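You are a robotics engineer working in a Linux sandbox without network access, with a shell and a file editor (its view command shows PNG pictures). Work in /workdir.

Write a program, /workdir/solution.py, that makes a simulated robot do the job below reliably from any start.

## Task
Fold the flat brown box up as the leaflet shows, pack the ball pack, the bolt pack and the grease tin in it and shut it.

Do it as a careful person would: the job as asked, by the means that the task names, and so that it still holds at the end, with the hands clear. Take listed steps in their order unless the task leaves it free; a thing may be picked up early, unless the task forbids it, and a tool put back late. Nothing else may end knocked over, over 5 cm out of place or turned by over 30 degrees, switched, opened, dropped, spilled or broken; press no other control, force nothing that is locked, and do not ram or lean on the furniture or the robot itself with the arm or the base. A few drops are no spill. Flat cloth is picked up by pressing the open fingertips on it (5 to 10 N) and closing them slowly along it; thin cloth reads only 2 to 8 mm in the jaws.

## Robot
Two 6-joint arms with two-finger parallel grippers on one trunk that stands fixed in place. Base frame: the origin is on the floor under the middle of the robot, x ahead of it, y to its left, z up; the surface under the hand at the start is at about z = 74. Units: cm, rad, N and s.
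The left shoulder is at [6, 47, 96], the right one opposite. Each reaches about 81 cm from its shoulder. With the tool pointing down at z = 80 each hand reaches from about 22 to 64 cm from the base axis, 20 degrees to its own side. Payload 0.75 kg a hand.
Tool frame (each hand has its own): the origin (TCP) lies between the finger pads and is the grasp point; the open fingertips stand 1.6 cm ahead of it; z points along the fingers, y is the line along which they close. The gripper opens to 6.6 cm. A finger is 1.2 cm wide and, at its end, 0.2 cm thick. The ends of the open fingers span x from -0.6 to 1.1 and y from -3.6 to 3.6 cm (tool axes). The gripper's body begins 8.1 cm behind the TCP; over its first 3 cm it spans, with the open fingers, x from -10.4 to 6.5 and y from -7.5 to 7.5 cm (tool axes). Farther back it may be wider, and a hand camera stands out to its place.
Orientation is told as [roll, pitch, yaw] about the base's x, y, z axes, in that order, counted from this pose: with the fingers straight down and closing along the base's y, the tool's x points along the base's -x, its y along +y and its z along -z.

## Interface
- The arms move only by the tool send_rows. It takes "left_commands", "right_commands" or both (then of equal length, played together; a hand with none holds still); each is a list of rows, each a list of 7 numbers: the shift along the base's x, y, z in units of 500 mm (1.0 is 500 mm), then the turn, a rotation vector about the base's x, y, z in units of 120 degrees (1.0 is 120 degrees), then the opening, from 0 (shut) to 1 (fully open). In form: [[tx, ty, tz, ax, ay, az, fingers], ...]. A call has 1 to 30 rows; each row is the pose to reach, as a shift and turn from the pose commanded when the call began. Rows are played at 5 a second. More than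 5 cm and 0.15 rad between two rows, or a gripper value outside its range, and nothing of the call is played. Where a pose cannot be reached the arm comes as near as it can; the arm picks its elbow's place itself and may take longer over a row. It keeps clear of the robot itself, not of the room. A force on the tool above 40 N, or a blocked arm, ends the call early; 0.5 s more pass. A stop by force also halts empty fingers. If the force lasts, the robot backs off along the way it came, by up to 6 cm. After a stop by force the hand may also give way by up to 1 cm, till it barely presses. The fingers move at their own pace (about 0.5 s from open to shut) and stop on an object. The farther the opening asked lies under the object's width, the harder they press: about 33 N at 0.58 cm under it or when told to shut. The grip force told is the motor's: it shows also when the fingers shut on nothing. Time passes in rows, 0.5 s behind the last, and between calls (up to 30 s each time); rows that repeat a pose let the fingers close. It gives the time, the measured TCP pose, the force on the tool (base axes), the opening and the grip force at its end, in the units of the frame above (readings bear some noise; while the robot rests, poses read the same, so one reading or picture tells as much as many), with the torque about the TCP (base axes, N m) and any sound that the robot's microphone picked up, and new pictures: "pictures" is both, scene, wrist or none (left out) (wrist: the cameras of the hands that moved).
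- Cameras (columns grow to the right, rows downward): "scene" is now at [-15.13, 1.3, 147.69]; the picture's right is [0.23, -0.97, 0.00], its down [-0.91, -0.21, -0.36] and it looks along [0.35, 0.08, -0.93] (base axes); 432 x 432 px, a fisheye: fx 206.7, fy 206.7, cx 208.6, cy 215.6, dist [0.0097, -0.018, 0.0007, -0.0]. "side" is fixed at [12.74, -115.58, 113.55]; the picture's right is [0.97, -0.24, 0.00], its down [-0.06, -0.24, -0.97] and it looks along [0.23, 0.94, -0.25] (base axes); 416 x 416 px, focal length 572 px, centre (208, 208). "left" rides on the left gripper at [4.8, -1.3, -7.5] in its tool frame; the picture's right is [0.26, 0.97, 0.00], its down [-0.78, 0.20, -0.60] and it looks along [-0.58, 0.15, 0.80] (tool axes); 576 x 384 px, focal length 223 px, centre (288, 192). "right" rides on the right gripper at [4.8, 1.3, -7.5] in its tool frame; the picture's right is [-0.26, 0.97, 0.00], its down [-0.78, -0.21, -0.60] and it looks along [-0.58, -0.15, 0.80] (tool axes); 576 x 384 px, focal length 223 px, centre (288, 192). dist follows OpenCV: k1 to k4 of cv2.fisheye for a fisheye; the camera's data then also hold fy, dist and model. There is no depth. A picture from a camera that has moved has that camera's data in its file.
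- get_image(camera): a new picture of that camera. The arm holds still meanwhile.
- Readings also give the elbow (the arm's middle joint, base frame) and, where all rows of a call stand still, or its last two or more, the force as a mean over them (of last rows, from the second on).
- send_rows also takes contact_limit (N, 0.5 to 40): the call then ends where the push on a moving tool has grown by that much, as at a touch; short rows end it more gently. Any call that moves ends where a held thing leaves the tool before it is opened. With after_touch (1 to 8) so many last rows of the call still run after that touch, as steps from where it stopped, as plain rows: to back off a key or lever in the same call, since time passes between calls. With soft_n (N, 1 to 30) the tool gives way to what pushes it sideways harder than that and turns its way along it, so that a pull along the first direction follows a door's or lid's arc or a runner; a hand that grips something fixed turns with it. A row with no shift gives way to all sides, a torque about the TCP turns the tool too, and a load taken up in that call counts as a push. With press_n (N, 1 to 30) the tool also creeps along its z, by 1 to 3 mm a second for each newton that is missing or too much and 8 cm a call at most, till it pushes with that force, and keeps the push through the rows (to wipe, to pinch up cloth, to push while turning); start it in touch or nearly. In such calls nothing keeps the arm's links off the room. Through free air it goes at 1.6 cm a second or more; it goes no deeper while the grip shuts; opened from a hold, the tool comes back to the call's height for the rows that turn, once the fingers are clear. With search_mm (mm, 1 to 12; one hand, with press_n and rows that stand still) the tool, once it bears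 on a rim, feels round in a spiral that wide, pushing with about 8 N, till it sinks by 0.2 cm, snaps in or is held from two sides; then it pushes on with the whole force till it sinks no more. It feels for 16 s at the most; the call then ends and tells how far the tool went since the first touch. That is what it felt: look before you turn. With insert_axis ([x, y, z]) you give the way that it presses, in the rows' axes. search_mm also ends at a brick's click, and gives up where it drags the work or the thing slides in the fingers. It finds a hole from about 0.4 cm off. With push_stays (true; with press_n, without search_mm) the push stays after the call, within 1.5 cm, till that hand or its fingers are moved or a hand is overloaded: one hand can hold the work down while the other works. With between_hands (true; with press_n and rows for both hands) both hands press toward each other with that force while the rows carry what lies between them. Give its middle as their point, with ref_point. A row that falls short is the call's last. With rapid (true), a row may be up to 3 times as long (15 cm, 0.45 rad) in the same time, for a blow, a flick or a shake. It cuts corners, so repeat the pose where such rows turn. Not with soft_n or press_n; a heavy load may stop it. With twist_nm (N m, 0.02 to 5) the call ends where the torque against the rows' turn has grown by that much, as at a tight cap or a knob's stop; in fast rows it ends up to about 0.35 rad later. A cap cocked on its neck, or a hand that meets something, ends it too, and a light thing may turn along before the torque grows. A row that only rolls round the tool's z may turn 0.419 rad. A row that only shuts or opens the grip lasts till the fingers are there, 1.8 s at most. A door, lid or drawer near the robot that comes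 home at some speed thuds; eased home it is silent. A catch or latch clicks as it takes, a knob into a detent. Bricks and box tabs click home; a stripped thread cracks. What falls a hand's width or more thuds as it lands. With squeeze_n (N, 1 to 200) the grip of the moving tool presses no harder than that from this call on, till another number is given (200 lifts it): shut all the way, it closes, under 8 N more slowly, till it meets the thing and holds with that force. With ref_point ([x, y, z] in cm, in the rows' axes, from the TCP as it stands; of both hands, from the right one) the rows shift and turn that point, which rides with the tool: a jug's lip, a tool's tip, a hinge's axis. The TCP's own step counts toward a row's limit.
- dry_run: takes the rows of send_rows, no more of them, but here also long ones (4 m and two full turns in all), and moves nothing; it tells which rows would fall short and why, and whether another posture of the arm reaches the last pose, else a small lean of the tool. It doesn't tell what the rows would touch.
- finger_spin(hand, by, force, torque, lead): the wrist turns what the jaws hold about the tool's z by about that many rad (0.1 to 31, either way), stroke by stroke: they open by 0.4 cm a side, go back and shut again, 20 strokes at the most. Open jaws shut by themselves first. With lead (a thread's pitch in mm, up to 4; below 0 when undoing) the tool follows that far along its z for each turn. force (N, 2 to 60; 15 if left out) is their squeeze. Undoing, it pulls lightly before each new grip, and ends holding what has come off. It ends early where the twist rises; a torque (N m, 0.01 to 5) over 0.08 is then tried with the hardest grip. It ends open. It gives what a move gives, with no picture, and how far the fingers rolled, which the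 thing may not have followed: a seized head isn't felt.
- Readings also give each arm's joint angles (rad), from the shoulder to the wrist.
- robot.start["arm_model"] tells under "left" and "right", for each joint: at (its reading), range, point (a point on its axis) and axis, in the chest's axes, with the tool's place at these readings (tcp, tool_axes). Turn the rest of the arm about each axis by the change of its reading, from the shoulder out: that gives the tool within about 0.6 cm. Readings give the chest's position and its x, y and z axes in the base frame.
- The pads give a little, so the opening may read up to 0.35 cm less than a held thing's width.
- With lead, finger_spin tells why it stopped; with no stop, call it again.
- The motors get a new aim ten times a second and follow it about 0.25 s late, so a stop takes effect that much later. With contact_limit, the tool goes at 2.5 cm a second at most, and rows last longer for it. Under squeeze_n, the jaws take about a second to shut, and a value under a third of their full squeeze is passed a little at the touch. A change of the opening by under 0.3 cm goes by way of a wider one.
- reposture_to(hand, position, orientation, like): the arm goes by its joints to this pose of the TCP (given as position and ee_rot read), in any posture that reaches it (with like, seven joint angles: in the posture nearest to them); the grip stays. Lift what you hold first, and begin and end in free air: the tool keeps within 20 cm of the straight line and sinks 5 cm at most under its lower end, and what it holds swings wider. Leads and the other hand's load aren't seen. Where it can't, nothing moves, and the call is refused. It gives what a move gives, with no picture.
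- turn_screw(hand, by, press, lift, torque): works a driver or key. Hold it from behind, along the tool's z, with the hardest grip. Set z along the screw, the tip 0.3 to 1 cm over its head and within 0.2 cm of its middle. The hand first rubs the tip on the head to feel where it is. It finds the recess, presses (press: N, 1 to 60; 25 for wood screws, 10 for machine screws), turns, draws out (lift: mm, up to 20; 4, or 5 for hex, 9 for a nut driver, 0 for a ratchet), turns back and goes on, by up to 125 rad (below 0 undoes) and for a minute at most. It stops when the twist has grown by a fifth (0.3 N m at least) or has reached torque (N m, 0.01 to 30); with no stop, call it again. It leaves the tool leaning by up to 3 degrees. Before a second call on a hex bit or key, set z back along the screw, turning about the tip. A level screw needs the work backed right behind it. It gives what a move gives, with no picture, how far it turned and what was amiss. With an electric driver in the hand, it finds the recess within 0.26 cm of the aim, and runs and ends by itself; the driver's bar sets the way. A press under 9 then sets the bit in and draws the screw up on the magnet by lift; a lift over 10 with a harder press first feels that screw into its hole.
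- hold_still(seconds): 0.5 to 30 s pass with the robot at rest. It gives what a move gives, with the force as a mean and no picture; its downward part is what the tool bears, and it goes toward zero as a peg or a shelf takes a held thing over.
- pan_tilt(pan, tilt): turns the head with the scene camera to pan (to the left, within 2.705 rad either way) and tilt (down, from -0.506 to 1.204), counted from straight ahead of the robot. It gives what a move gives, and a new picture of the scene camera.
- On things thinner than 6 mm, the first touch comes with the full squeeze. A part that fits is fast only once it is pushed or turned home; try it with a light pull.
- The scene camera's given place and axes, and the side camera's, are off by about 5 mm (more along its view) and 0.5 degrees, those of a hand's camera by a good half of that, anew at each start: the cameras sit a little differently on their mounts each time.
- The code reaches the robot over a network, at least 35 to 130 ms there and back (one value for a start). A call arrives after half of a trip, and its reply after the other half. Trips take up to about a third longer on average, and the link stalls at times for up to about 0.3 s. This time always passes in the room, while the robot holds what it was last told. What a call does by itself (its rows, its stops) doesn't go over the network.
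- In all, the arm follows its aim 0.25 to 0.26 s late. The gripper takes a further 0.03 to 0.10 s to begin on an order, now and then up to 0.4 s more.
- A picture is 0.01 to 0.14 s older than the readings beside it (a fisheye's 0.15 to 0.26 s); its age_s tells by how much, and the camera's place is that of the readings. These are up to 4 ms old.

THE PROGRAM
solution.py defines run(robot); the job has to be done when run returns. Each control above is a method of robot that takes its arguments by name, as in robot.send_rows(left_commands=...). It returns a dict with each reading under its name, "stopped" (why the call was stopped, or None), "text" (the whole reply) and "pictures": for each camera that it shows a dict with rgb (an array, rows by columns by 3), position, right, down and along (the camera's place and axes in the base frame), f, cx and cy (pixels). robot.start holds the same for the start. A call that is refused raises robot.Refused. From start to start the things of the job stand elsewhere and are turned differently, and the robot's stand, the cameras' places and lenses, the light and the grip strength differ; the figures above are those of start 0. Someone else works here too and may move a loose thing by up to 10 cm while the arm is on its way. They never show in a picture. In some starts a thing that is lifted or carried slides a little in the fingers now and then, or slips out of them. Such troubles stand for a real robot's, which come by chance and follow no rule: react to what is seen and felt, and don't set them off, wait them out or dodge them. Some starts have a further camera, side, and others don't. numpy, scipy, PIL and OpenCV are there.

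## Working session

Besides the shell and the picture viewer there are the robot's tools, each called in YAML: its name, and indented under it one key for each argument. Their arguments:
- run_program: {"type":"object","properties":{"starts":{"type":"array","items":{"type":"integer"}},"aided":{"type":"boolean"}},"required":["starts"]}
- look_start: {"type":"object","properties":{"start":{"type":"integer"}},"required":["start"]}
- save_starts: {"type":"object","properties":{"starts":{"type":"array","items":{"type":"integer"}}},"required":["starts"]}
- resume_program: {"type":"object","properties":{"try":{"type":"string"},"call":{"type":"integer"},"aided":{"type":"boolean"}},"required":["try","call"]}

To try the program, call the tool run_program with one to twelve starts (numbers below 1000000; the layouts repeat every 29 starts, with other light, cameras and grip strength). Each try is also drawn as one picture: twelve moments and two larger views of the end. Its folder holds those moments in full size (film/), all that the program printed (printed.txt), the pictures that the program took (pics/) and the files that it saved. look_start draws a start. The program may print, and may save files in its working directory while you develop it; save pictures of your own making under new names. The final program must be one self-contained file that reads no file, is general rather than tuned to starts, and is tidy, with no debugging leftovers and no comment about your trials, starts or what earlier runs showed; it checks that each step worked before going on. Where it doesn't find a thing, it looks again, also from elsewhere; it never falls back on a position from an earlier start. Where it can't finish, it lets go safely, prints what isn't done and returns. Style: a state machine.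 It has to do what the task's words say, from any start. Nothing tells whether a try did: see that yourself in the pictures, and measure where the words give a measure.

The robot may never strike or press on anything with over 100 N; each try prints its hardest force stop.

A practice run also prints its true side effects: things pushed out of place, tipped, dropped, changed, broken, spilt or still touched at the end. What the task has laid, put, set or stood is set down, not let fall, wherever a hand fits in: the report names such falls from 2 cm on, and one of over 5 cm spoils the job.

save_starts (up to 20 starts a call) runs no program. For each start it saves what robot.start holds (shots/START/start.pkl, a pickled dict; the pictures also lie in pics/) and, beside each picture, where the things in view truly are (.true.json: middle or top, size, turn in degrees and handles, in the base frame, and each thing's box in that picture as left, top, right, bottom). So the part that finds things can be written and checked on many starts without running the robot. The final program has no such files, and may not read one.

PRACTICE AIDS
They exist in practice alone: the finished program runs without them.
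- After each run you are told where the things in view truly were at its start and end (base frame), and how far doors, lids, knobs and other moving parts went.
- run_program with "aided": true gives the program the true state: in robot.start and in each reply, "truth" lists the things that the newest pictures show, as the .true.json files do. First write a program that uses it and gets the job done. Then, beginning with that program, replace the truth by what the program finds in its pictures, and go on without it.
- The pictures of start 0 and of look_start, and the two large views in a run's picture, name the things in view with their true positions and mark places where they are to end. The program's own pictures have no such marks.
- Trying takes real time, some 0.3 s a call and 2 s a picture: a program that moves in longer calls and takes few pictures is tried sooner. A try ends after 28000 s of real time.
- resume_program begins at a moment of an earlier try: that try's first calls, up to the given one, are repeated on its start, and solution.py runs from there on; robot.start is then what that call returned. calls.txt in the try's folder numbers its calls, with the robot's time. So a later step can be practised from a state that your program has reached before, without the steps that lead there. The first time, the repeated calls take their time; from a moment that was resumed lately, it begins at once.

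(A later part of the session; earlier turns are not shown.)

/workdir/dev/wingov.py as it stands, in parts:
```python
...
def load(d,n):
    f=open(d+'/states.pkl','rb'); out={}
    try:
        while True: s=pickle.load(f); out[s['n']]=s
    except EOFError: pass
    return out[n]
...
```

```bash
cd /workdir && cat src/d_rig.py src/e_items.py src/g_run.py; cat dev/mk.py dev/e33.py dev/full.py dev/harness.py
```

```text
# ---------------------------------------------------------------- moving and looking

class Trouble(Exception):
    """A step did not go as planned. It may name an earlier state to go back to."""

    def __init__(self, what, back_to=None):
        super().__init__(what)
        self.back_to = back_to


def require(condition, otherwise, back_to=None):
    if not condition:
        raise Trouble(otherwise, back_to)


def hand_axes(yaw, toward_y=0, toward_x=0):
    """A hand pointing down, turned by yaw, with its body then leaning toward +y and +x (degrees)."""
    return turn(Y, toward_x) @ turn(X, -toward_y) @ turn(Z, yaw) @ TOOL_DOWN


def item_axes(yaw, lean):
    """A hand pointing down and turned by yaw, leaning about the line of its jaws toward its camera."""
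    return turn(Z, yaw) @ hand_axes(0, 0, -lean)


def divide(moments, step, swing, settle=False):
    """Fills in between the moments, each a goal for every hand, so that none goes farther than a step or a swing."""
    filled = []
    for before, after in zip(moments, moments[1:]):
        way = max(np.linalg.norm(b.tip - a.tip) for a, b in zip(before, after))
        angle = max(np.linalg.norm(rotvec(b.rotation @ a.rotation.T)) for a, b in zip(before, after))
        count = int(np.ceil(max(way / step, angle / swing, 1e-3)))
        filled += [[a.toward(b, (n + 1) / count) for a, b in zip(before, after)] for n in range(count)]
        if settle and count > 2:
            filled.append(after)
    return filled


class Rig:
    """Both arms, the cameras and what is known of the box."""

    def __init__(self, robot):
        self.robot = robot
        self.arms = {hand: Arm(hand, robot.start) for hand in HANDS}
        self.box = Tracker(self.arms)
        self.clicks = 0

    def at(self, tip, rotation, width=OPEN, push=(0, 0, 0)):
        """A goal given in the box's frame."""
        axes = self.box.axes
        return Goal(self.box.origin + axes @ tip, axes @ rotation, width, axes @ push)

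    def tip(self, hand):
        """Where a hand's fingertips are, in the box's frame."""
        return (self.arms[hand].true_tip()[0] - self.box.origin) @ self.box.axes

    def take(self, reply):
        for arm in self.arms.values():
            arm.read(reply)
        self.clicks += reply["text"].count("click")
        return reply

    def move(self, paths, step=3.5, rest=0, free=False, laden=False, **options):
        """Plays each hand's list of goals, together. Free moves end in the air, where the arm's lag can be learnt.

        Card that springs off the fingers stops a call as a dropped thing does; the move then goes on, unless laden.
        """
        arms = [self.arms[hand] for hand in paths]
        count = max(map(len, paths.values()))
        corners = [[path[min(k, len(path) - 1)] for path in paths.values()] for k in range(count)]
        goals = divide([[arm.present() for arm in arms]] + corners, step, 0.125, free)
        aims = [[arm.aim(goal) for arm, goal in zip(arms, moment)] for moment in goals + goals[-1:] * rest]
        commands = divide([[arm.command for arm in arms]] + aims, 4.9, 0.147)
        for first in range(0, len(commands), 30):
            tracks = zip(*commands[first:first + 30])
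            rows = {arm.name + "_commands": arm.rows(track) for arm, track in zip(arms, tracks)}
            reply = self.take(self.robot.send_rows(**rows, **options, pictures="none"))
            if stop := "a hand fell short" if "short by" in reply["text"] else reply["stopped"]:
                pushing = {hand: [arm.present()] for hand, arm in self.arms.items() if arm.goal.push.any()}
                for arm in self.arms.values():
                    arm.restart()
                require("left the tool" in stop and not laden, stop)
                played = min(first + int(re.search(r"row (\d+)", stop)[1]), len(goals))
                onward = dict(zip(paths, zip(*goals[played - 1:])))
                return self.move(pushing | onward, step, rest, free and not pushing, **options)
        if free:
            for hand in paths:
                self.arms[hand].learn()

    def grip(self, hand, width, **options):
        goal = self.arms[hand].present()
        self.move({hand: [Goal(goal.tip, goal.rotation, width, goal.push)]}, rest=2, **options)

    def rise(self, *hands_and_height):
        """The hands stop pushing and go straight up."""
        *hands, height = hands_and_height
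        starts = {hand: self.arms[hand].present() for hand in hands}
        self.move({hand: [Goal(start.tip + up * Z, start.rotation, start.width) for up in (0, 0.7, height)]
                   for hand, start in starts.items()}, rest=1, free=True)

    def wait(self, seconds):
        self.take(self.robot.hold_still(seconds=seconds))

    def view(self, camera):
        return View(camera, self.robot.get_image(camera=camera)["pictures"][camera], self.arms)

    def look(self, *cameras, moved=False):
        """Updates what is known of the box, searching nearby if it may have moved or doesn't fit the pictures."""
        box, views = self.box, [self.view(camera) for camera in cameras]
        if moved:
            box.locate(views)
        box.loosen(0.3, 1)
        fits = [box.update(view) for view in views]
        if max(fits) < 1 and min(fits) < 0:
            views.insert(0, self.view("scene"))
            box.locate(views)
            require(max([box.update(view) for view in views]) > 0, "the box isn't where it was")
# ---------------------------------------------------------------- seeing the table and the things to pack

ITEM_HEIGHT, GRIP_HEIGHT = 2.0, 0.6
WITHIN_REACH = ((20, 71), (-9, 47))  # of the left hand, in x and y


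class Item:
    """A thing to pack: its top is a rim of one colour round a white label."""

    def __init__(self, name, tint, size, label, berth):
        self.name, self.tint, self.size, self.label, self.berth = name, tint, vec(*size), vec(*label), vec(*berth, CARD)
        self.round = size[0] == size[1]
        self.centre, self.yaw, self.fell = None, 0.0, False

    def template(self, cell, yaw):
        """Weights that reward colour on the rim and punish it on the label and round the thing."""
        steps = np.arange(-int(5 / cell), int(5 / cell) + 1) * cell
        local = np.stack(np.meshgrid(steps, steps, indexing="ij"), -1) @ turn(Z, yaw)[:2, :2]

        def beyond(size):
            return np.linalg.norm(local, axis=-1) - size[0] / 2 if self.round else (np.abs(local) - size / 2).max(-1)

        label, body = beyond(self.label), beyond(self.size)
        parts = ((label > 0) & (body < 0), 1), ((label < 0) & (label > -1), -1), ((body > 1.0) & (body < 2.0), -0.9)
        return sum(weight * part / part.sum() for part, weight in parts).astype(np.float32)

    def find(self, camera, near=None, floor=0.0):
        """Searches the table or the box's floor, near a point or all over. Returns whether the thing shows there."""
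        bounds, cell, enough = (WITHIN_REACH, 0.15, 0.26) if near is None else (near[:2, None] + (-6, 6), 0.1, 0.2)
        xs, ys = (np.arange(low - 5, high + 5, cell) for low, high in bounds)
        plan = camera.plan_view(xs, ys, TABLE + floor + ITEM_HEIGHT).astype(np.float32)
        logs = np.log(plan + 25)
        table = (plan.max(2) > 70) & (brownness(plan) < 0.3)
        if table.any():
            logs -= np.median(logs[table], 0)
        colour = np.clip(self.tint(*np.moveaxis(logs, 2, 0)), 0, None) * (plan.max(2) > 35)
        evidence = np.tanh(colour / 0.25).astype(np.float32)
        best = enough
        for yaw in [0] if self.round else np.arange(-90, 90, 4):
            template = self.template(cell, yaw)
            _, score, _, (column, row) = cv2.minMaxLoc(cv2.matchTemplate(evidence, template, cv2.TM_CCORR))
            if score > best:
                best, self.yaw = score, float(yaw)
                self.centre = vec(xs[row + len(template) // 2], ys[column + len(template) // 2], TABLE + floor)
        return best > enough


def things_to_pack():
    return [Item("ball pack", lambda r, g, b: np.minimum(b - g, (b - r) / 2), (5.4, 3.8), (4.65, 3.1), (-3.0, 2.7)),
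            Item("bolt pack", lambda r, g, b: g - np.maximum(r, b), (5.6, 3.4), (4.85, 2.75), (3.1, 2.7)),
            Item("grease tin", lambda r, g, b: (r - g - 1.5 * np.abs(g - b)) / 2, (5.4, 5.4), (3.8, 3.8), (0, -3.5))]


class Table:
    """From a picture of the scene: the table's near and left edges, the leaflet's foot, and where the table is bare."""

    CELL = 0.4

    def __init__(self, camera):
        xs, ys = np.arange(14, 76, self.CELL), np.arange(-50, 56, self.CELL)
        self.points = np.stack(np.broadcast_arrays(xs[:, None], ys[None], TABLE), -1)
        plan = cv2.GaussianBlur(camera.plan_view(xs, ys, TABLE).astype(np.float32), (0, 0), 0.8)
        middle = (xs > 33) & (xs < 58)
        plan /= np.median(plan[middle][:, (ys > 15) & (ys < 27)])
        along_x, along_y = (np.roll(plan, -2, k) - np.roll(plan, 2, k) for k in (0, 1))
        self.left = self.first_edge(ys, np.percentile(np.abs(along_y[middle]).max(2), 40, 0), ys > 22, 0.07)
        brightening = np.clip(along_x.min(2) / 0.15, 0, 1) * (ys < self.left)
        lengths = self.CELL * brightening.sum(1)
        self.near = self.first_edge(xs[::-1], lengths[::-1], xs[::-1] < 38, 26)
        self.leaflet = self.first_edge(xs, brightening[:, (ys > -25) & (ys < -5)].mean(1), xs > self.near + 20, 0.5)
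        self.cluttered = np.hypot(np.abs(along_x).max(2), np.abs(along_y).max(2)) > 0.25
        self.cluttered &= (xs[:, None] > self.near + 1.5) & (ys < self.left - 1.5)
        self.aside = min(self.left - 3.6, INNER_END + 8)  # the y at which things are out of the card's way

    @staticmethod
    def first_edge(places, strengths, allowed, enough):
        for k in np.flatnonzero(allowed[:-4]):
            if strengths[k] > enough:
                weights = np.clip(strengths[k:k + 6] - enough, 0, None)
                return weights @ places[k:k + 6] / weights.sum()
        raise Trouble("the table's edges and the leaflet don't all show")

    def bare_spots(self, vacated):
        """Points well on the table that have nothing near them, once a thing is taken from the vacated point."""
        self.cluttered &= np.linalg.norm(self.points - vacated, axis=-1) > 6.5
        room = self.CELL * cv2.distanceTransform((~self.cluttered).astype(np.uint8), cv2.DIST_L2, 5)
        x, y, _ = np.moveaxis(self.points, 2, 0)
        return self.points[(room > 4.2) & (x > max(self.near + 3.8, 30)) & (y < self.left - 3.2)]


# ---------------------------------------------------------------- the state machine

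TRIES = 4
RISING = [{"back wall": back, "lid": 2, "flap": flap} for back, flap in ((0, 0), (2, 22), (14, 10), (26, 2), (38, 2))]
FALLING = [{"back wall": back, "lid": lid, **dict.fromkeys(WINGS, 88 if lid > 40 else 60)}
           for back, lid in ((40, 3), (45, 17), (60, 22), (85, 25), (90, 50), (90, 62), (90, 75), (90, 90))]
LID_STANDS = {"raise the lid": RISING, "tip the lid over": FALLING, "tuck in the flap": FALLING}  # on coming back


def states_of(job):
    """The states in their order, each with its action and the state to go back to when it fails."""
    actions = {
        "find the box": job.survey,
        "clear the way": job.make_room,
        "fold up the far side": partial(job.raise_side, 1),
        "fold up the near side": partial(job.raise_side, -1),
        "fold in the back ears": job.fold_back_ears,
        "clear the way again": job.make_room,
        "fold in the front ears": job.fold_front_ears,
        "fold up the front wall": job.raise_front,
        "roll the front wall over the ears": job.roll_over,
        "lock its tabs": job.lock_tabs,
        "raise the lid": job.raise_lid,
        "fold the near wing": partial(job.fold_wing, -1),
        "fold the far wing": partial(job.fold_wing, 1),
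        "fold the flap": job.fold_flap,
        **{f"pack the {item.name}": partial(job.pack, item) for item in job.items},
        "tip the lid over": job.tip_lid,
        "tuck in the wings": job.tuck_wings,
        "tuck in the flap": job.tuck_flap,
        "press the lid shut": job.press_shut,
        "take the hands away and see that it stays shut": job.check_shut,
    }
    back_to = {"lock its tabs": "roll the front wall over the ears", "tuck in the wings": "tip the lid over",
               **dict.fromkeys(list(actions)[-2:], "tuck in the flap")}
    return {state: (action, back_to.get(state, state)) for state, action in actions.items()}


def run(robot):
    job = Job(robot)
    states, failures = states_of(job), Counter()
    order = [*states, "done"]
    state, lost = order[0], False
    while state != "done":
        action, fallback = states[state]
        try:
            if lost and state != order[0]:
                job.find_again(LID_STANDS.get(state, [{}]))
            action()
            state, lost = order[order.index(state) + 1], False
        except (Trouble, robot.Refused) as trouble:
            print(f"Trouble in '{state}': {trouble}")
            failures[state] += 1
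            with suppress(robot.Refused):
                job.let_go()
            if failures[state] == TRIES:
                print("Not done:", ", ".join(order[order.index(state):-1]))
                return
            state, lost = getattr(trouble, "back_to", None) or fallback, True
    print("The box is folded, packed and shut.")
import sys,glob,pickle,base64
# mk.py exp.py [run call]   builds the dev solution.py ;  mk.py final  builds the real one
src=''.join(open(f).read() for f in sorted(glob.glob('/workdir/src/*.py')))
if sys.argv[1]=='final':
    open('/workdir/solution.py','w').write(src); sys.exit()
blob=None
if len(sys.argv)>2:
    d=glob.glob(f'/workdir/runs/{sys.argv[2]}*')[0]; f=open(d+'/states.pkl','rb'); have=[]
    try:
        while True:
            s=pickle.load(f); have.append(s['n'])
            if s['n']==int(sys.argv[3]): blob=base64.b64encode(pickle.dumps(s)).decode()
    except EOFError: pass
    assert blob, have
    print('resume',d.replace('/workdir/',''),sys.argv[3])
out=src+'\n'+open('/workdir/dev/harness.py').read()+f'\nSAVED={blob!r}\n'+open(sys.argv[1]).read()
compile(out,'solution.py','exec')
open('/workdir/solution.py','w').write(out)
BEGIN='raise the lid'; UNTIL='pack the ball pack'; VERBOSE=2
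FILM=('raise the lid','fold the near wing','fold the far wing','fold the flap')
pass
# ---------------------------------------------------------------- DEV HARNESS
import pickle, base64, json, time
LOG = open('log.txt', 'a')
def log(*a): print(*a, file=LOG, flush=True)
def f2(v, n=2): return '[' + ' '.join(f'{x:.{n}f}' for x in np.ravel(v)) + ']'
TRUE_NAME = {'back wall': 'back wall', 'right back ear': 'near back ear', 'left back ear': 'far back ear', 'right front ear': 'near front ear', 'left front ear': 'far front ear', 'right side': 'near side', 'left side': 'far side', 'lid': 'lid', 'right lid wing': 'near wing', 'left lid wing': 'far wing', 'front wall': 'front wall', 'wall top': 'wall top', 'inner wall': 'inner wall', 'lid flap': 'flap'}
def short(n): return {"far wing":"FWG","near wing":"NWG"}.get(n) or ("".join(w[0] for w in n.split()).upper() if " " in n else n)
class DEV: n = 0; truth = {}; job = None; angles = {}; clock = 0; hist = []; state = ''
class DevRobot:
    def __init__(s, robot):
        s._r = robot; s.start = robot.start; s.Refused = robot.Refused; s._truth(robot.start)
    def _truth(s, r):
        DEV.clock = r.get('clock', DEV.clock)
        for t in r.get('truth') or []:
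            n = t['name'].replace('flat brown box ', ''); DEV.truth[n] = t
            if n in TRUE_NAME: DEV.angles[TRUE_NAME[n]] = t['now']
    def __getattr__(s, name):
        f = getattr(s._r, name)
        def call(**k):
            dump()
            if name == 'send_rows' and DEV.state in FILM: k['pictures'] = 'wrist'
            try: r = f(**k)
            except s._r.Refused as e:
                log(DEV.n, 'REFUSED', name, e); raise
            DEV.n += 1; s._truth(r)
            for l in r['text'].split('\n'):
                if l.strip() and not l.startswith(('clock', 'left_', 'right_', 'chest', 'head', 'left joints', 'right joints', 'truth', 'taken', 'stops so far')): log(DEV.n, '  !', l[:260])
            return r
        return call
def plain(o):
    if isinstance(o, Goal): return ('Goal', o.__dict__)
    if isinstance(o, Table): return ('Table', {k: (v[:1, :1] if k == 'points' else np.packbits(v) if k == 'cluttered' else v) for k, v in o.__dict__.items()})
    if isinstance(o, Item): return None
    if isinstance(o, list) and o and isinstance(o[0], Item): return ('Items', [{k: v for k, v in i.__dict__.items() if k != 'tint'} for i in o])
    return o
def state():
    j = DEV.job; g = j.rig
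    return dict(n=DEV.n, clicks=g.clicks, state=DEV.state, arms={h: {k: plain(v) for k, v in a.__dict__.items()} for h, a in g.arms.items()},
                box={k: v for k, v in g.box.__dict__.items() if k != 'arms'}, truth=DEV.truth, angles=DEV.angles,
                job={k: plain(v) for k, v in j.__dict__.items() if k not in ('rig', 'box', 'arms', 'robot')})
PENDING = {}
def dump():
    if DEV.job is not None and DEV.n in PENDING:
        with open('states.pkl', 'ab') as f: pickle.dump(PENDING.pop(DEV.n), f)
def mark():
    if DEV.job is not None: PENDING[DEV.n] = pickle.loads(pickle.dumps(state()))
def restore(j, blob):
    s = pickle.loads(base64.b64decode(blob)); DEV.n = s['n']; DEV.truth = s['truth']; DEV.angles = s['angles']; j.rig.clicks = s.get('clicks', 0)
    def un(v):
        if not (isinstance(v, tuple) and len(v) == 2 and isinstance(v[0], str)): return v
        if v[0] == 'Goal': return Goal(**v[1])
        if v[0] == 'Table': t = Table.__new__(Table); t.__dict__.update(v[1]); xs, ys = np.arange(14, 76, .4), np.arange(-50, 56, .4); t.points = np.stack(np.broadcast_arrays(xs[:, None], ys[None], TABLE), -1); t.cluttered = np.unpackbits(t.cluttered)[:len(xs) * len(ys)].reshape(len(xs), -1) > 0; return t
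        if v[0] == 'Items':
            out = things_to_pack()
            for i, d in zip(out, v[1]): i.__dict__.update({k: w for k, w in d.items() if k != 'berth'})
            return out
        return v
    for h, d in s['arms'].items(): j.rig.arms[h].__dict__.update({k: un(v) for k, v in d.items()})
    j.rig.box.__dict__.update(s['box']); j.__dict__.update({k: un(v) for k, v in s['job'].items()})
def status():
    b = DEV.job.rig.box; t = DEV.truth.get('flat brown box'); o = f'est{f2(b.x[:2],1)} {np.degrees(b.x[2]):.1f}'
    if t: o += f" T{f2(t['centre'],1)} {t['yaw']%360-180:.0f}" + (f" tilt{t['tilt']}" if t['tilt'] else '')
    for c in CREASES:
        if abs(b.angle(c)) > 2 or abs(DEV.angles.get(c, 0)) > 2: o += f" {short(c)}={b.angle(c):.0f}" + (f"/{DEV.angles[c]:.0f}" if c in DEV.angles else '')
    return o
_move = Rig.move
def move(self, paths, *a, **k):
    try: return _move(self, paths, *a, **k)
    except Trouble as e:
        log(DEV.n, 'STOP', e); raise
    finally:
        o = f'{DEV.n} t={DEV.clock:.0f}'
        for h in (HANDS if VERBOSE > 1 else paths):
            arm = self.arms[h]; B = self.box.axes; p, R = arm.true_tip()
            o += f" |{h[0]} {f2(self.tip(h))} d{f2((p-arm.goal.tip)@B)} e{np.degrees(np.linalg.norm(rotvec(R@arm.goal.rotation.T))):.1f} F{f2(arm.force@B,0)} w{arm.width:.2f}"
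        log(o); mark()
        if DEV.state in FILM: log('     ', status())
Rig.move = move
_update = Tracker.update
def update(self, view, *a, **k):
    r = _update(self, view, *a, **k)
    if DEV.job is not None: log(DEV.n, 'see', view.name, r, status()); mark()
    return r
Tracker.update = update
_wait = Rig.wait
def wait(self, s): _wait(self, s); mark()
Rig.wait = wait
_view = Rig.view
def view(self, c):
    v = _view(self, c); mark(); return v
Rig.view = view
VERBOSE = 1
_find = Item.find
def find(self, *a, **k):
    r = _find(self, *a, **k); t = DEV.truth.get(self.name)
    if r: log(DEV.n, 'item', self.name, f2(self.centre[:2], 1), self.yaw, *((f2(t['centre'], 1), (t['yaw'] + 90) % 180 - 90) if t else ())); mark()
    return r
Item.find = find
def peek(cam='scene'):
    DEV.job.rig.view(cam); log(DEV.n, 'peek', cam, status())
def traced(cls, name, label):
    f = getattr(cls, name)
    def g(self, *a, **k):
        r = f(self, *a, **k); log(DEV.n, label, *[x for x in a if isinstance(x, (str, dict, int, float))], '->', round(float(r), 2)); return r
    setattr(cls, name, g)
traced(Tracker, 'favours', 'favours'); traced(Job, 'pry', 'pry'); traced(Hinge, 'angle', 'hinge'); traced(Tracker, 'search', 'search')
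_survey = Job.survey
def survey(self):
    _survey(self); t = self.table; log(DEV.n, 'TABLE near %.1f left %.1f leaflet %.1f' % (t.near, t.left, t.leaflet))
Job.survey = survey
_slide = Job.slide
def slide(self, *a):
    log(DEV.n, 'SLIDE', f2(a[1:], 1)); _slide(self, *a); log(DEV.n, 'SLID', status())
Job.slide = slide
_carry = Job.carry
def carry(self, item, place, rotation):
    log(DEV.n, 'CARRY', item.name, f2(item.centre[:2], 1), item.yaw, self.grip_for(item), '->', f2(place[:2], 1)); _carry(self, item, place, rotation)
Job.carry = carry
_init = Job.__init__
def init(self, robot):
    _init(self, robot); DEV.job = self
    if SAVED: restore(self, SAVED)
Job.__init__ = init
_states_of = states_of
def states_of(job):
    states = _states_of(job); order = list(states); skip = set(order[:order.index(BEGIN)]) if BEGIN else set()
    def wrap(name, action):
        def f():
            if name in skip: skip.discard(name); return
            if name == UNTIL: raise KeyboardInterrupt
            DEV.state = name; mark(); log('==', name, DEV.n, f't={DEV.clock:.0f}')
            if name in BEFORE: BEFORE.pop(name)(job)
            try: action()
            except Trouble as e: log('== TROUBLE', name, DEV.n, e); raise
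            if PEEK and not FAKE: peek('scene')
        return f
    return {n: (wrap(n, a), b) for n, (a, b) in states.items()}
_run = run
def run(robot):
    try:
        if 'experiment' in globals(): experiment(Job(DevRobot(robot)))
        else: _run(DevRobot(robot))
    except KeyboardInterrupt: pass
    except Exception:
        import traceback; log(traceback.format_exc())
    finally: dump(); log('END', DEV.n, f't={DEV.clock:.0f}', status())
FILM = (); FAKE = False; BEGIN = UNTIL = None; PEEK = True; BEFORE = {}
def sync(*names):
    """dev only: take crease angles from the truth"""
    for c in names or CREASES:
        if c in DEV.angles: DEV.job.box.expect(c, DEV.angles[c], 3 if abs(DEV.angles[c]) > 1 else 0.2)
    mark()
```

```bash
cd /workdir && cat dev/wingov.py; ls runs | tail -15; grep -n -A14 "== fold the near wing" runs/073_start129/log.txt | head -70
```

```text
import pickle,numpy as np,glob,sys,json,cv2,base64
from PIL import Image
g={}; exec(''.join(open(f).read() for f in sorted(glob.glob('/workdir/src/*.py'))),g); globals().update(g)
def load(d,n):
    f=open(d+'/states.pkl','rb'); out={}
    try:
        while True: s=pickle.load(f); out[s['n']]=s
    except EOFError: pass
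    return out[n]
def rig_at(d,n):
    s=load(d,n)
    class R: start=pickle.load(open('/workdir/shots/2/start.pkl','rb'))
    rig=Rig(R())
    for h,a in s['arms'].items(): rig.arms[h].__dict__.update({k:(Goal(**v[1]) if isinstance(v,tuple) else v) for k,v in a.items()})
    rig.box.__dict__.update(s['box']); return rig,s
def picture(d,cam,rig):
    a=rig.arms[cam]; best=None
    for j in sorted(glob.glob(f'{d}/pics/*_{cam}.json')):
        m=json.load(open(j)); e=np.linalg.norm(np.array(m['position'])-(a.position+a.axes@(4.8,1.3 if cam=='right' else -1.3,-7.5)))
        if best is None or e<best[0]-0.05: best=(e,j,m)
    m=best[2]; m['rgb']=np.array(Image.open(best[1][:-4]+'png').convert('RGB')); m.setdefault('f',m.get('fx')); return m,best[:2]
if __name__=='__main__':
    ims=[]
    for a in sys.argv[1:]:
        r,n,wing=a.split(':'); wing+=' wing'; d='/workdir/runs/'+r; rig,s=rig_at(d,int(n)); pic,info=picture(d,'right',rig); print(info)
        v=View('right',pic,rig.arms); cam=rig.box.camera(v)[0]; im=cv2.resize(pic['rgb'],None,fx=2,fy=2)
        for ang,col in ((68,(0,255,0)),(47.6,(255,0,0))):
            for R_,S_,O in zip(*rig.box.poses({wing:ang}),OUTLINES):
                if ang==68 or O is OUTLINES[NAMES.index(wing)]: cv2.polylines(im,[np.int32(np.clip(2*cam.project(O@R_.T+S_)+.5,-9999,9999))],True,col,1)
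        print(rig.box.half_brown); ims.append(im[100:768,200:950])
    Image.fromarray(np.hstack(ims)).save('/workdir/v/o.png')
070_start58
071_start58
072_start58
073_start116
073_start118
073_start120
073_start123
073_start125
073_start129
073_start134
073_start136
073_start137
073_start139
073_start140
073_start143
283:== fold the near wing 227 t=425
284-228 t=429 |r [-11.76 -23.32 14.38] d[-0.03 0.03 -0.02] e0.5 F[-2 -3 2] w5.01
285-229 t=431 |r [-11.21 -20.49 11.68] d[-0.01 -0.07 -0.05] e0.2 F[-2 -3 2] w4.52
286-230 t=433 |r [-11.18 -20.52 11.65] d[0.01 -0.11 -0.08] e0.8 F[-3 -3 0] w0.19
287-231 t=438 |r [-7.06 -19.21 13.13] d[-0.36 -0.06 -0.10] e0.9 F[-4 -2 0] w0.18
288-233 t=448 |r [-9.33 -19.12 13.28] d[-0.09 -0.08 -0.08] e0.4 F[5 4 -4] w0.18
289-234 t=450 |r [-9.34 -19.10 13.29] d[-0.10 -0.06 -0.07] e0.3 F[1 0 0] w2.99
290-235 t=452 |r [-11.38 -20.08 23.06] d[-0.08 -0.08 0.06] e0.5 F[-3 -4 -1] w6.59
291-236 favours {'near wing': 27.200000000000003} {'near wing': 6.800000000000001} -> 0.62
292-236 favours {'near wing': 47.599999999999994} {'near wing': 27.200000000000003} -> 0.87
293-236 favours {'near wing': 68} {'near wing': 47.599999999999994} -> 0.49
294-236 see right 1 est[37.7 6.0] -1.1 T[38.2 6.1 74.1] 0 FS=90/90 NS=90/90 FFE=89/90 NFE=90/90 FBE=85/86 NBE=85/86 FW=89/90 WT=90/89 IW=90/90 BW=42/38 lid=-2/-2 NWG=47/68 flap=-0/-3
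295-== TROUBLE fold the near wing 236 the near wing isn't up
296-237 t=454 |l [-0.38 2.35 0.42] d[-0.11 0.10 0.01] e0.4 F[-3 2 3] w6.59
297-238 t=456 |l [-0.50 3.11 8.86] d[-0.22 0.09 -0.14] e0.3 F[0 0 -4] w6.60
--
308:== fold the near wing 247 t=470
309-248 t=475 |l [-0.14 2.00 2.01] d[-0.14 0.00 0.09] e0.1 F[0 -1 2] w6.60
310-249 see left 0 est[37.2 5.9] -0.1 T[38.2 6.1 74.1] 0 FS=90/90 NS=90/90 FFE=90/90 NFE=89/90 FBE=86/86 NBE=85/86 FW=90/90 WT=90/89 IW=89/90 BW=42/38 lid=-3/-2 NWG=48/68 flap=-2/-3
311-250 t=476 |l [-0.02 1.95 0.38] d[-0.02 -0.05 -0.03] e0.5 F[-1 -1 17] w6.60
312-251 t=479 |r [-10.47 -22.61 15.48] d[0.19 -0.12 -0.03] e0.4 F[-2 -2 2] w4.96
313-252 t=482 |r [-10.24 -19.66 12.78] d[0.04 -0.01 0.06] e0.2 F[-2 -3 1] w4.51
314-253 t=483 |r [-10.37 -19.56 12.79] d[-0.09 0.10 0.07] e0.5 F[-3 -1 0] w0.23
315-254 t=486 |r [-6.58 -19.25 13.17] d[0.12 0.12 0.10] e0.9 F[-3 -1 -1] w0.23
316-256 t=496 |r [-9.35 -19.17 13.29] d[-0.11 0.09 0.08] e0.2 F[3 1 -0] w0.20
317-257 t=498 |r [-9.25 -19.19 13.27] d[-0.01 0.07 0.06] e0.4 F[3 2 -1] w2.98
318-258 t=500 |r [-11.25 -19.98 23.01] d[0.05 0.02 0.01] e0.5 F[-3 -4 -1] w6.60
319-259 favours {'near wing': 27.200000000000003} {'near wing': 6.800000000000001} -> 0.62
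320-259 favours {'near wing': 47.599999999999994} {'near wing': 27.200000000000003} -> 0.86
321-259 favours {'near wing': 68} {'near wing': 47.599999999999994} -> 0.93
322-259 see right 1 est[37.5 5.6] -0.4 T[38.3 6.1 74.1] 0 FS=90/90 NS=90/89 FFE=90/90 NFE=89/90 FBE=85/86 NBE=85/86 FW=90/90 WT=90/89 IW=89/90 BW=42/37 lid=-4/-1 NWG=69/68 flap=-2/-3
```

```bash
cd /workdir && grep -n -A45 "== pack the bolt pack 321" runs/073_start136/log.txt | cut -c1-260 | head -80; grep TABLE runs/073_start136/log.txt; cat runs/073_start136/printed.txt
```

```text
387:== pack the bolt pack 321 t=630
388-322 t=632 |l [3.64 23.19 20.77] d[-0.22 0.01 -0.23] e0.3 F[1 -1 -3] w0.00
389-324 t=634 |l [4.23 10.25 21.13] d[0.14 0.07 0.13] e0.4 F[-5 5 -2] w0.00
390-326 t=638 |l [-7.96 17.02 21.16] d[0.07 0.05 0.16] e0.4 F[4 -3 1] w0.00
391-327 item bolt pack [62.1 -0.0] 38.0 [61.8 0.1 75.0] 37.0
392-328 t=642 |l [24.33 -4.62 4.49] d[-0.12 -0.10 -0.01] e0.2 F[1 -3 2] w6.58
393-329 item bolt pack [61.9 -0.1] 38.0 [61.8 0.1 75.0] 37.0
394-330   ! left hand out of reach, approached as far as the arm can: row 3 (row 3: joint 2 at its end (1 is at the shoulder); short by 0.6 cm and 0.0 rad)
395-330 STOP a hand fell short
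396-330 t=644 |l [24.10 -4.44 3.22] d[0.00 0.00 0.00] e0.0 F[-3 1 2] w6.58
397-== TROUBLE pack the bolt pack 330 a hand fell short
398-331 t=646 |l [24.07 -4.40 3.14] d[-0.03 0.03 -0.08] e0.1 F[-3 3 2] w6.58
399-332 t=647 |l [22.86 -2.71 8.02] d[-0.04 0.22 -0.98] e0.7 F[9 -5 -2] w6.58
400-333 t=649 |l [20.63 1.50 14.83] d[-0.20 0.46 -1.17] e0.7 F[8 -6 -1] w6.58
401-334 t=651 |r [0.37 -20.22 23.39] d[0.00 -0.02 0.01] e0.0 F[0 -0 0] w6.59
402-335 t=652 |r [0.24 -21.15 27.23] d[-0.11 -0.08 -0.02] e0.4 F[-1 -0 -3] w6.59
403-336 t=654 |r [-1.59 -25.19 27.18] d[-0.01 -0.09 -0.07] e0.4 F[5 3 2] w6.59
404-337 t=659 |l [-2.24 25.03 21.86] d[-0.07 -0.05 -0.14] e0.4 F[3 -2 0] w6.58 |r [-1.11 -42.72 22.07] d[-0.11 0.20 0.07] e0.4 F[5 2 2] w6.59
405-338 see scene 1 est[37.7 4.9] -0.8 T[37.7 5.0 74.1] -1 FS=91/90 NS=91/90 FFE=90/90 NFE=90/90 FBE=85/86 NBE=85/86 FW=90/90 WT=89/89 IW=90/90 BW=41/37 lid=-2/-0 FWG=67/68 NWG=69/68 flap=85/82
406-338 search -> 1.0
407-339 t=662 |l [-2.10 17.08 19.75] d[0.14 0.11 -0.25] e0.4 F[4 -1 0] w6.58 |r [0.27 -18.12 23.83] d[0.02 -0.12 -0.17] e0.6 F[-5 -4 -2] w6.59
408-341 see left 1 est[37.8 5.0] -1.4 T[37.7 5.0 74.1] -1 FS=91/90 NS=91/90 FFE=90/90 NFE=90/90 FBE=85/86 NBE=85/86 FW=90/90 WT=89/89 IW=90/90 BW=41/37 lid=-2/-0 FWG=67/68 NWG=69/68 flap=85/82
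409-341 see right 1 est[37.7 4.9] -1.5 T[37.7 5.0 74.1] -1 FS=91/90 NS=91/90 FFE=90/90 NFE=90/90 FBE=85/86 NBE=85/86 FW=90/90 WT=90/89 IW=89/90 BW=40/37 lid=-2/-0 FWG=67/68 NWG=69/68 flap=85/82
410-== pack the bolt pack 341 t=662
411-342 t=667 |l [3.64 23.21 20.99] d[-0.04 -0.02 -0.01] e0.7 F[-4 2 -2] w0.00
412-344 t=669 |l [3.94 10.18 20.92] d[-0.08 -0.04 -0.08] e0.5 F[-2 2 -1] w0.00
413-346 t=673 |l [-8.02 16.86 21.09] d[0.14 -0.04 0.09] e0.4 F[4 -4 1] w0.00
414-347 item bolt pack [62.1 -0.0] 38.0 [61.8 0.1 75.0] 37.0
415-348 t=677 |l [24.31 -4.41 4.51] d[-0.20 -0.12 0.01] e0.4 F[1 -1 2] w6.60
416-349 item bolt pack [61.9 0.0] 38.0 [61.8 0.1 75.0] 37.0
417-350   ! left hand out of reach, approached as far as the arm can: row 4 (row 4: joint 2 at its end (1 is at the shoulder); short by 0.5 cm and 0.017 rad)
418-350 STOP a hand fell short
419-350 t=678 |l [24.14 -3.95 2.28] d[0.00 0.00 0.00] e0.0 F[2 -2 1] w6.60
420-== TROUBLE pack the bolt pack 350 a hand fell short
421-351 t=680 |l [24.13 -3.93 2.24] d[-0.01 0.02 -0.04] e0.1 F[2 -2 1] w6.60
422-352 t=682 |l [22.87 -2.22 8.28] d[-0.05 0.26 -0.72] e0.7 F[7 -5 -3] w6.60
423-353 t=684 |l [20.67 1.77 15.02] d[-0.14 0.30 -0.98] e0.9 F[10 -6 -2] w6.60
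424-354 t=685 |r [0.64 -17.87 23.98] d[0.01 0.04 0.01] e0.0 F[-2 -1 -0] w6.59
425-355 t=687 |r [0.57 -18.76 27.44] d[-0.08 0.16 -0.36] e0.6 F[-0 1 -2] w6.59
426-356 t=688 |r [-1.29 -22.82 27.53] d[-0.05 0.15 -0.26] e0.5 F[3 3 0] w6.59
427-357 t=691 |l [-2.32 25.17 22.13] d[0.05 0.10 0.13] e0.2 F[4 -3 -0] w6.60 |r [-0.72 -42.87 21.95] d[-0.14 0.05 -0.05] e0.1 F[5 3 2] w6.59
428-358 see scene 1 est[37.7 4.9] -0.7 T[37.7 5.0 74.1] -1 FS=91/90 NS=91/90 FFE=90/90 NFE=90/90 FBE=85/86 NBE=85/86 FW=90/90 WT=90/89 IW=90/90 BW=40/37 lid=-2/-0 FWG=67/68 NWG=69/68 flap=86/82
429-358 search -> 1.0
430-359 t=695 |l [-2.15 17.07 19.88] d[0.08 0.09 -0.12] e0.3 F[1 -0 3] w6.60 |r [0.17 -18.02 23.91] d[-0.06 -0.02 -0.09] e0.6 F[-4 -4 -2] w6.59
431-361 see left 1 est[37.8 5.0] -1.3 T[37.7 5.0 74.1] -1 FS=91/90 NS=91/90 FFE=90/90 NFE=90/90 FBE=85/86 NBE=85/86 FW=90/90 WT=90/89 IW=90/90 BW=40/37 lid=-2/-0 FWG=67/68 NWG=69/68 flap=86/82
432-361 see right 1 est[37.7 4.9] -1.5 T[37.7 5.0 74.1] -1 FS=91/90 NS=91/90 FFE=90/90 NFE=90/90 FBE=85/86 NBE=85/86 FW=90/90 WT=90/89 IW=89/90 BW=40/37 lid=-2/-0 FWG=67/68 NWG=69/68 flap=86/82
8 TABLE near 30.4 left 28.5 leaflet 66.2
Trouble in 'clear the way': a hand fell short
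Trouble in 'pack the bolt pack': a hand fell short
Trouble in 'pack the bolt pack': a hand fell short
Trouble in 'pack the bolt pack': a hand fell short
Trouble in 'pack the bolt pack': a hand fell short
Not done: pack the bolt pack, pack the grease tin, tip the lid over, tuck in the wings, tuck in the flap, press the lid shut, take the hands away and see that it stays shut
```

```bash
cd /workdir && sed -n 1,75p runs/073_start136/log.txt | cut -c1-230; python3 -c "
import pickle
s=pickle.load(open('shots/2/start.pkl','rb'))
for j in s['arm_model']['left']['joints'] if 'joints' in s['arm_model']['left'] else s['arm_model']['left']: print(j)
"; ls runs/073_start136 runs/073_start136/film
```

```text
== find the box 0 t=0
1 t=3 |l [-4.07 30.14 22.05] d[-0.07 0.14 0.05] e0.3 F[-4 4 -2] w6.60 |r [-4.14 -37.97 21.88] d[-0.14 0.03 -0.12] e0.2 F[4 3 0] w6.60
2 see scene 1 est[43.4 -23.3] -23.8 T[43.7 -23.2 74.1] -24
2 search -> 1.0
3 t=8 |l [-14.14 23.55 15.83] d[0.05 0.07 -0.17] e0.4 F[-8 4 -2] w6.60 |r [0.05 -15.98 15.92] d[0.05 0.02 -0.08] e0.5 F[1 1 2] w6.60
4 see left 1 est[43.5 -23.3] -24.0 T[43.7 -23.2 74.1] -24
5 see right 1 est[43.4 -23.4] -24.2 T[43.7 -23.2 74.1] -24
6 t=12 |l [-12.51 17.10 7.97] d[0.02 0.08 -0.03] e0.7 F[-9 4 1] w6.60 |r [5.07 -11.95 8.09] d[0.07 0.05 0.09] e0.6 F[1 1 2] w6.60
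7 see left 1 est[43.7 -23.2] -24.4 T[43.7 -23.2 74.1] -24
8 see right 1 est[43.8 -23.2] -24.3 T[43.7 -23.2 74.1] -24
8 TABLE near 30.4 left 28.5 leaflet 66.2
9 peek scene est[43.8 -23.2] -24.3 T[43.7 -23.2 74.1] -24
== clear the way 9 t=12
10 t=16 |l [-22.68 45.92 20.97] d[0.02 0.01 -0.03] e0.5 F[6 -1 0] w0.00
12 t=18 |l [-17.42 33.79 21.01] d[-0.06 -0.26 0.01] e0.6 F[-6 2 -1] w0.00
13 item ball pack [66.5 11.1] -70.0 [66.2 11.2 75.0] -70.0
13 item grease tin [56.7 10.0] 0.0 [56.5 10.2 75.0] 31.0
14 t=22 |l [-31.11 35.73 20.97] d[0.06 0.23 -0.03] e0.4 F[5 -1 1] w0.00
15 item bolt pack [53.3 -1.1] 50.0 [52.9 -0.8 75.0] 49.0
16 t=26 |l [-1.89 35.46 4.70] d[0.01 -0.08 0.20] e0.3 F[2 0 1] w6.59
17 item grease tin [56.6 10.0] 0.0 [56.5 10.2 75.0] 31.0
18 t=28 |l [-2.00 35.53 0.66] d[-0.01 0.03 0.06] e0.2 F[1 0 2] w6.59
19 t=30 |l [-2.01 35.57 0.63] d[-0.02 0.07 0.03] e0.3 F[-4 2 4] w5.16
19 CARRY grease tin [56.6 10.0] 0.0 (-30, 15, False) -> [56.8 25.2]
20 t=33 |l [-7.98 49.58 3.10] d[0.08 0.15 -0.30] e0.4 F[0 0 -2] w5.16
21 t=35 |l [-7.96 49.58 3.14] d[0.03 0.00 0.04] e0.1 F[2 -0 -2] w5.16
22 t=37 |l [-8.27 49.35 0.52] d[-0.22 -0.09 -0.08] e0.4 F[2 0 9] w5.16
23 t=38 |l [-8.46 49.35 0.25] d[-0.40 -0.09 -0.35] e0.7 F[1 -0 2] w6.57
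24 t=40 |l [-8.24 49.30 5.97] d[-0.18 -0.13 0.07] e0.6 F[1 0 -3] w6.57
25 t=43 |l [-0.63 23.54 4.53] d[-0.15 -0.46 0.03] e0.5 F[1 0 2] w6.57
26 item bolt pack [58.7 -1.6] 54.0 [59.0 -1.3 75.0] 52.0
27 t=45 |l [4.76 26.15 4.43] d[0.12 0.39 -0.07] e0.2 F[2 -0 2] w6.57
28 item bolt pack [60.8 -1.8] 54.0 [60.8 -1.5 75.0] 53.0
29 t=47 |l [6.44 26.55 4.01] d[-0.20 0.11 -0.49] e0.6 F[-6 2 2] w6.57
30 item bolt pack [60.8 -1.7] 54.0 [60.8 -1.5 75.0] 53.0
31   ! left hand out of reach, approached as far as the arm can: row 3 (row 3: joint 2 at its end (1 is at the shoulder); short by 0.5 cm and 0.0 rad)
31 STOP a hand fell short
31 t=49 |l [6.52 26.42 3.08] d[0.00 0.00 0.00] e0.0 F[6 -2 -0] w6.57
== TROUBLE clear the way 31 a hand fell short
32 t=51 |l [6.52 26.44 3.05] d[0.00 0.02 -0.03] e0.0 F[-2 1 0] w6.57
33 t=52 |l [4.81 27.20 8.73] d[0.20 0.38 -0.27] e0.6 F[3 -0 -2] w6.57
34 t=54 |l [1.06 30.18 15.48] d[-0.09 0.53 -0.52] e0.7 F[8 -3 -1] w6.57
35 t=56 |r [4.58 -12.32 7.78] d[0.01 -0.02 0.01] e0.1 F[0 -1 1] w6.60
36 t=57 |r [4.50 -13.22 11.36] d[-0.07 -0.17 -0.32] e0.7 F[-0 1 -4] w6.60
37 t=58 |r [4.32 -17.65 15.70] d[-0.06 -0.13 -0.30] e0.6 F[6 2 0] w6.60
38 t=64 |l [-28.90 45.24 21.92] d[0.09 -0.02 -0.08] e0.2 F[5 -2 0] w6.57 |r [-1.02 -16.77 22.00] d[0.02 -0.04 -0.00] e0.3 F[4 3 -0] w6.60
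39 see scene 1 est[44.2 -23.1] -23.6 T[43.7 -23.2 74.1] -24
39 search -> 1.0
40 t=68 |l [-11.32 16.20 15.09] d[-0.11 -0.19 0.09] e0.4 F[-11 5 -1] w6.57 |r [7.15 -16.46 15.09] d[-0.06 0.03 0.09] e0.3 F[-5 -1 -0] w6.60
42 see left 1 est[44.1 -23.2] -24.0 T[43.7 -23.2 74.1] -24
42 see right 1 est[43.9 -23.2] -24.1 T[43.7 -23.2 74.1] -24
== clear the way 42 t=68
43 t=72 |l [-22.54 46.03 20.97] d[0.10 0.04 -0.03] e0.4 F[5 -1 0] w0.01
44 item grease tin [56.7 25.5] 0.0 [56.4 25.4 75.0] -30.0
45 t=75 |l [-17.50 34.03 21.11] d[-0.16 -0.09 0.11] e0.3 F[-7 3 -2] w0.01
46 item ball pack [66.5 11.1] -70.0 [66.2 11.2 75.0] -70.0
47 t=79 |l [-30.99 35.91 20.92] d[0.15 0.29 -0.08] e0.6 F[5 -1 2] w0.01
48 item bolt pack [61.2 -1.8] 50.0 [60.8 -1.5 75.0] 53.0
49 peek scene est[43.9 -23.2] -24.1 T[43.7 -23.2 74.1] -24
== fold up the far side 49 t=79
49 SLIDE [-5.5 0.0]
50 t=84 |r [0.07 -6.03 1.90] d[0.07 -0.03 0.03] e0.3 F[1 0 2] w6.60
51 see right 1 est[43.8 -23.2] -24.4 T[43.7 -23.2 74.1] -24
52 t=86 |r [-0.11 -6.03 0.28] d[-0.11 -0.03 -0.09] e0.2 F[0 0 10] w6.59
53 t=90 |r [-8.48 8.72 0.30] d[0.24 -0.20 -0.07] e0.8 F[0 -7 8] w6.60
54 t=92 |r [1.13 -5.84 8.20] d[0.01 -0.01 -0.17] e0.3 F[-1 -1 -3] w6.60
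57 see left 1 est[41.9 -6.6] -13.4 T[42.1 -6.7 74.1] -13
57 see right 1 est[42.0 -6.6] -13.1 T[42.1 -6.7 74.1] -13
57 see scene 1 est[42.0 -6.7] -13.0 T[42.1 -6.7 74.1] -13
58 t=97 |l [-0.00 10.27 2.01] d[-0.00 -0.23 0.01] e0.6 F[-1 -1 2] w6.58 |r [0.12 -20.15 1.83] d[0.12 -0.15 -0.05] e0.3 F[-1 0 2] w6.60
60 see left 1 est[42.0 -6.7] -12.9 T[42.1 -6.7 74.1] -13
60 see right 1 est[42.1 -6.8] -12.8 T[42.1 -6.7 74.1] -13
61 t=99 |l [0.02 10.54 0.41] d[0.02 0.04 -0.09] e0.3 F[3 -4 8] w6.57 |r [-0.03 -20.08 0.34] d[-0.03 -0.08 -0.03] e0.3 F[1 -2 5] w6.60
62 t=102 |l [-4.60 11.61 0.46] d[0.30 0.72 -0.03] e0.8 F[8 -2 7] w6.51 |r [1.85 -18.89 0.34] d[-0.11 -0.07 -0.03] e0.3 F[-5 -4 6] w6.59
63 t=104 |l [0.11 10.60 8.43] d[0.13 0.15 -0.07] e0.3 F[-0 1 -4] w6.56 |r [0.12 -20.00 8.49] d[0.00 0.05 0.12] e0.5 F[-0 0 -3] w6.60
at
range
point
axis
slides
tcp
tool_axes
runs/073_start136:
calls.txt
film
film.png
log.txt
pics
printed.txt
solution.py
states.pkl

runs/073_start136/film:
00_0s.png
01_45s.png
02_86s.png
03_129s.png
04_194s.png
05_278s.png
06_392s.png
07_438s.png
08_496s.png
09_580s.png
10_630s.png
11_753s.png
```

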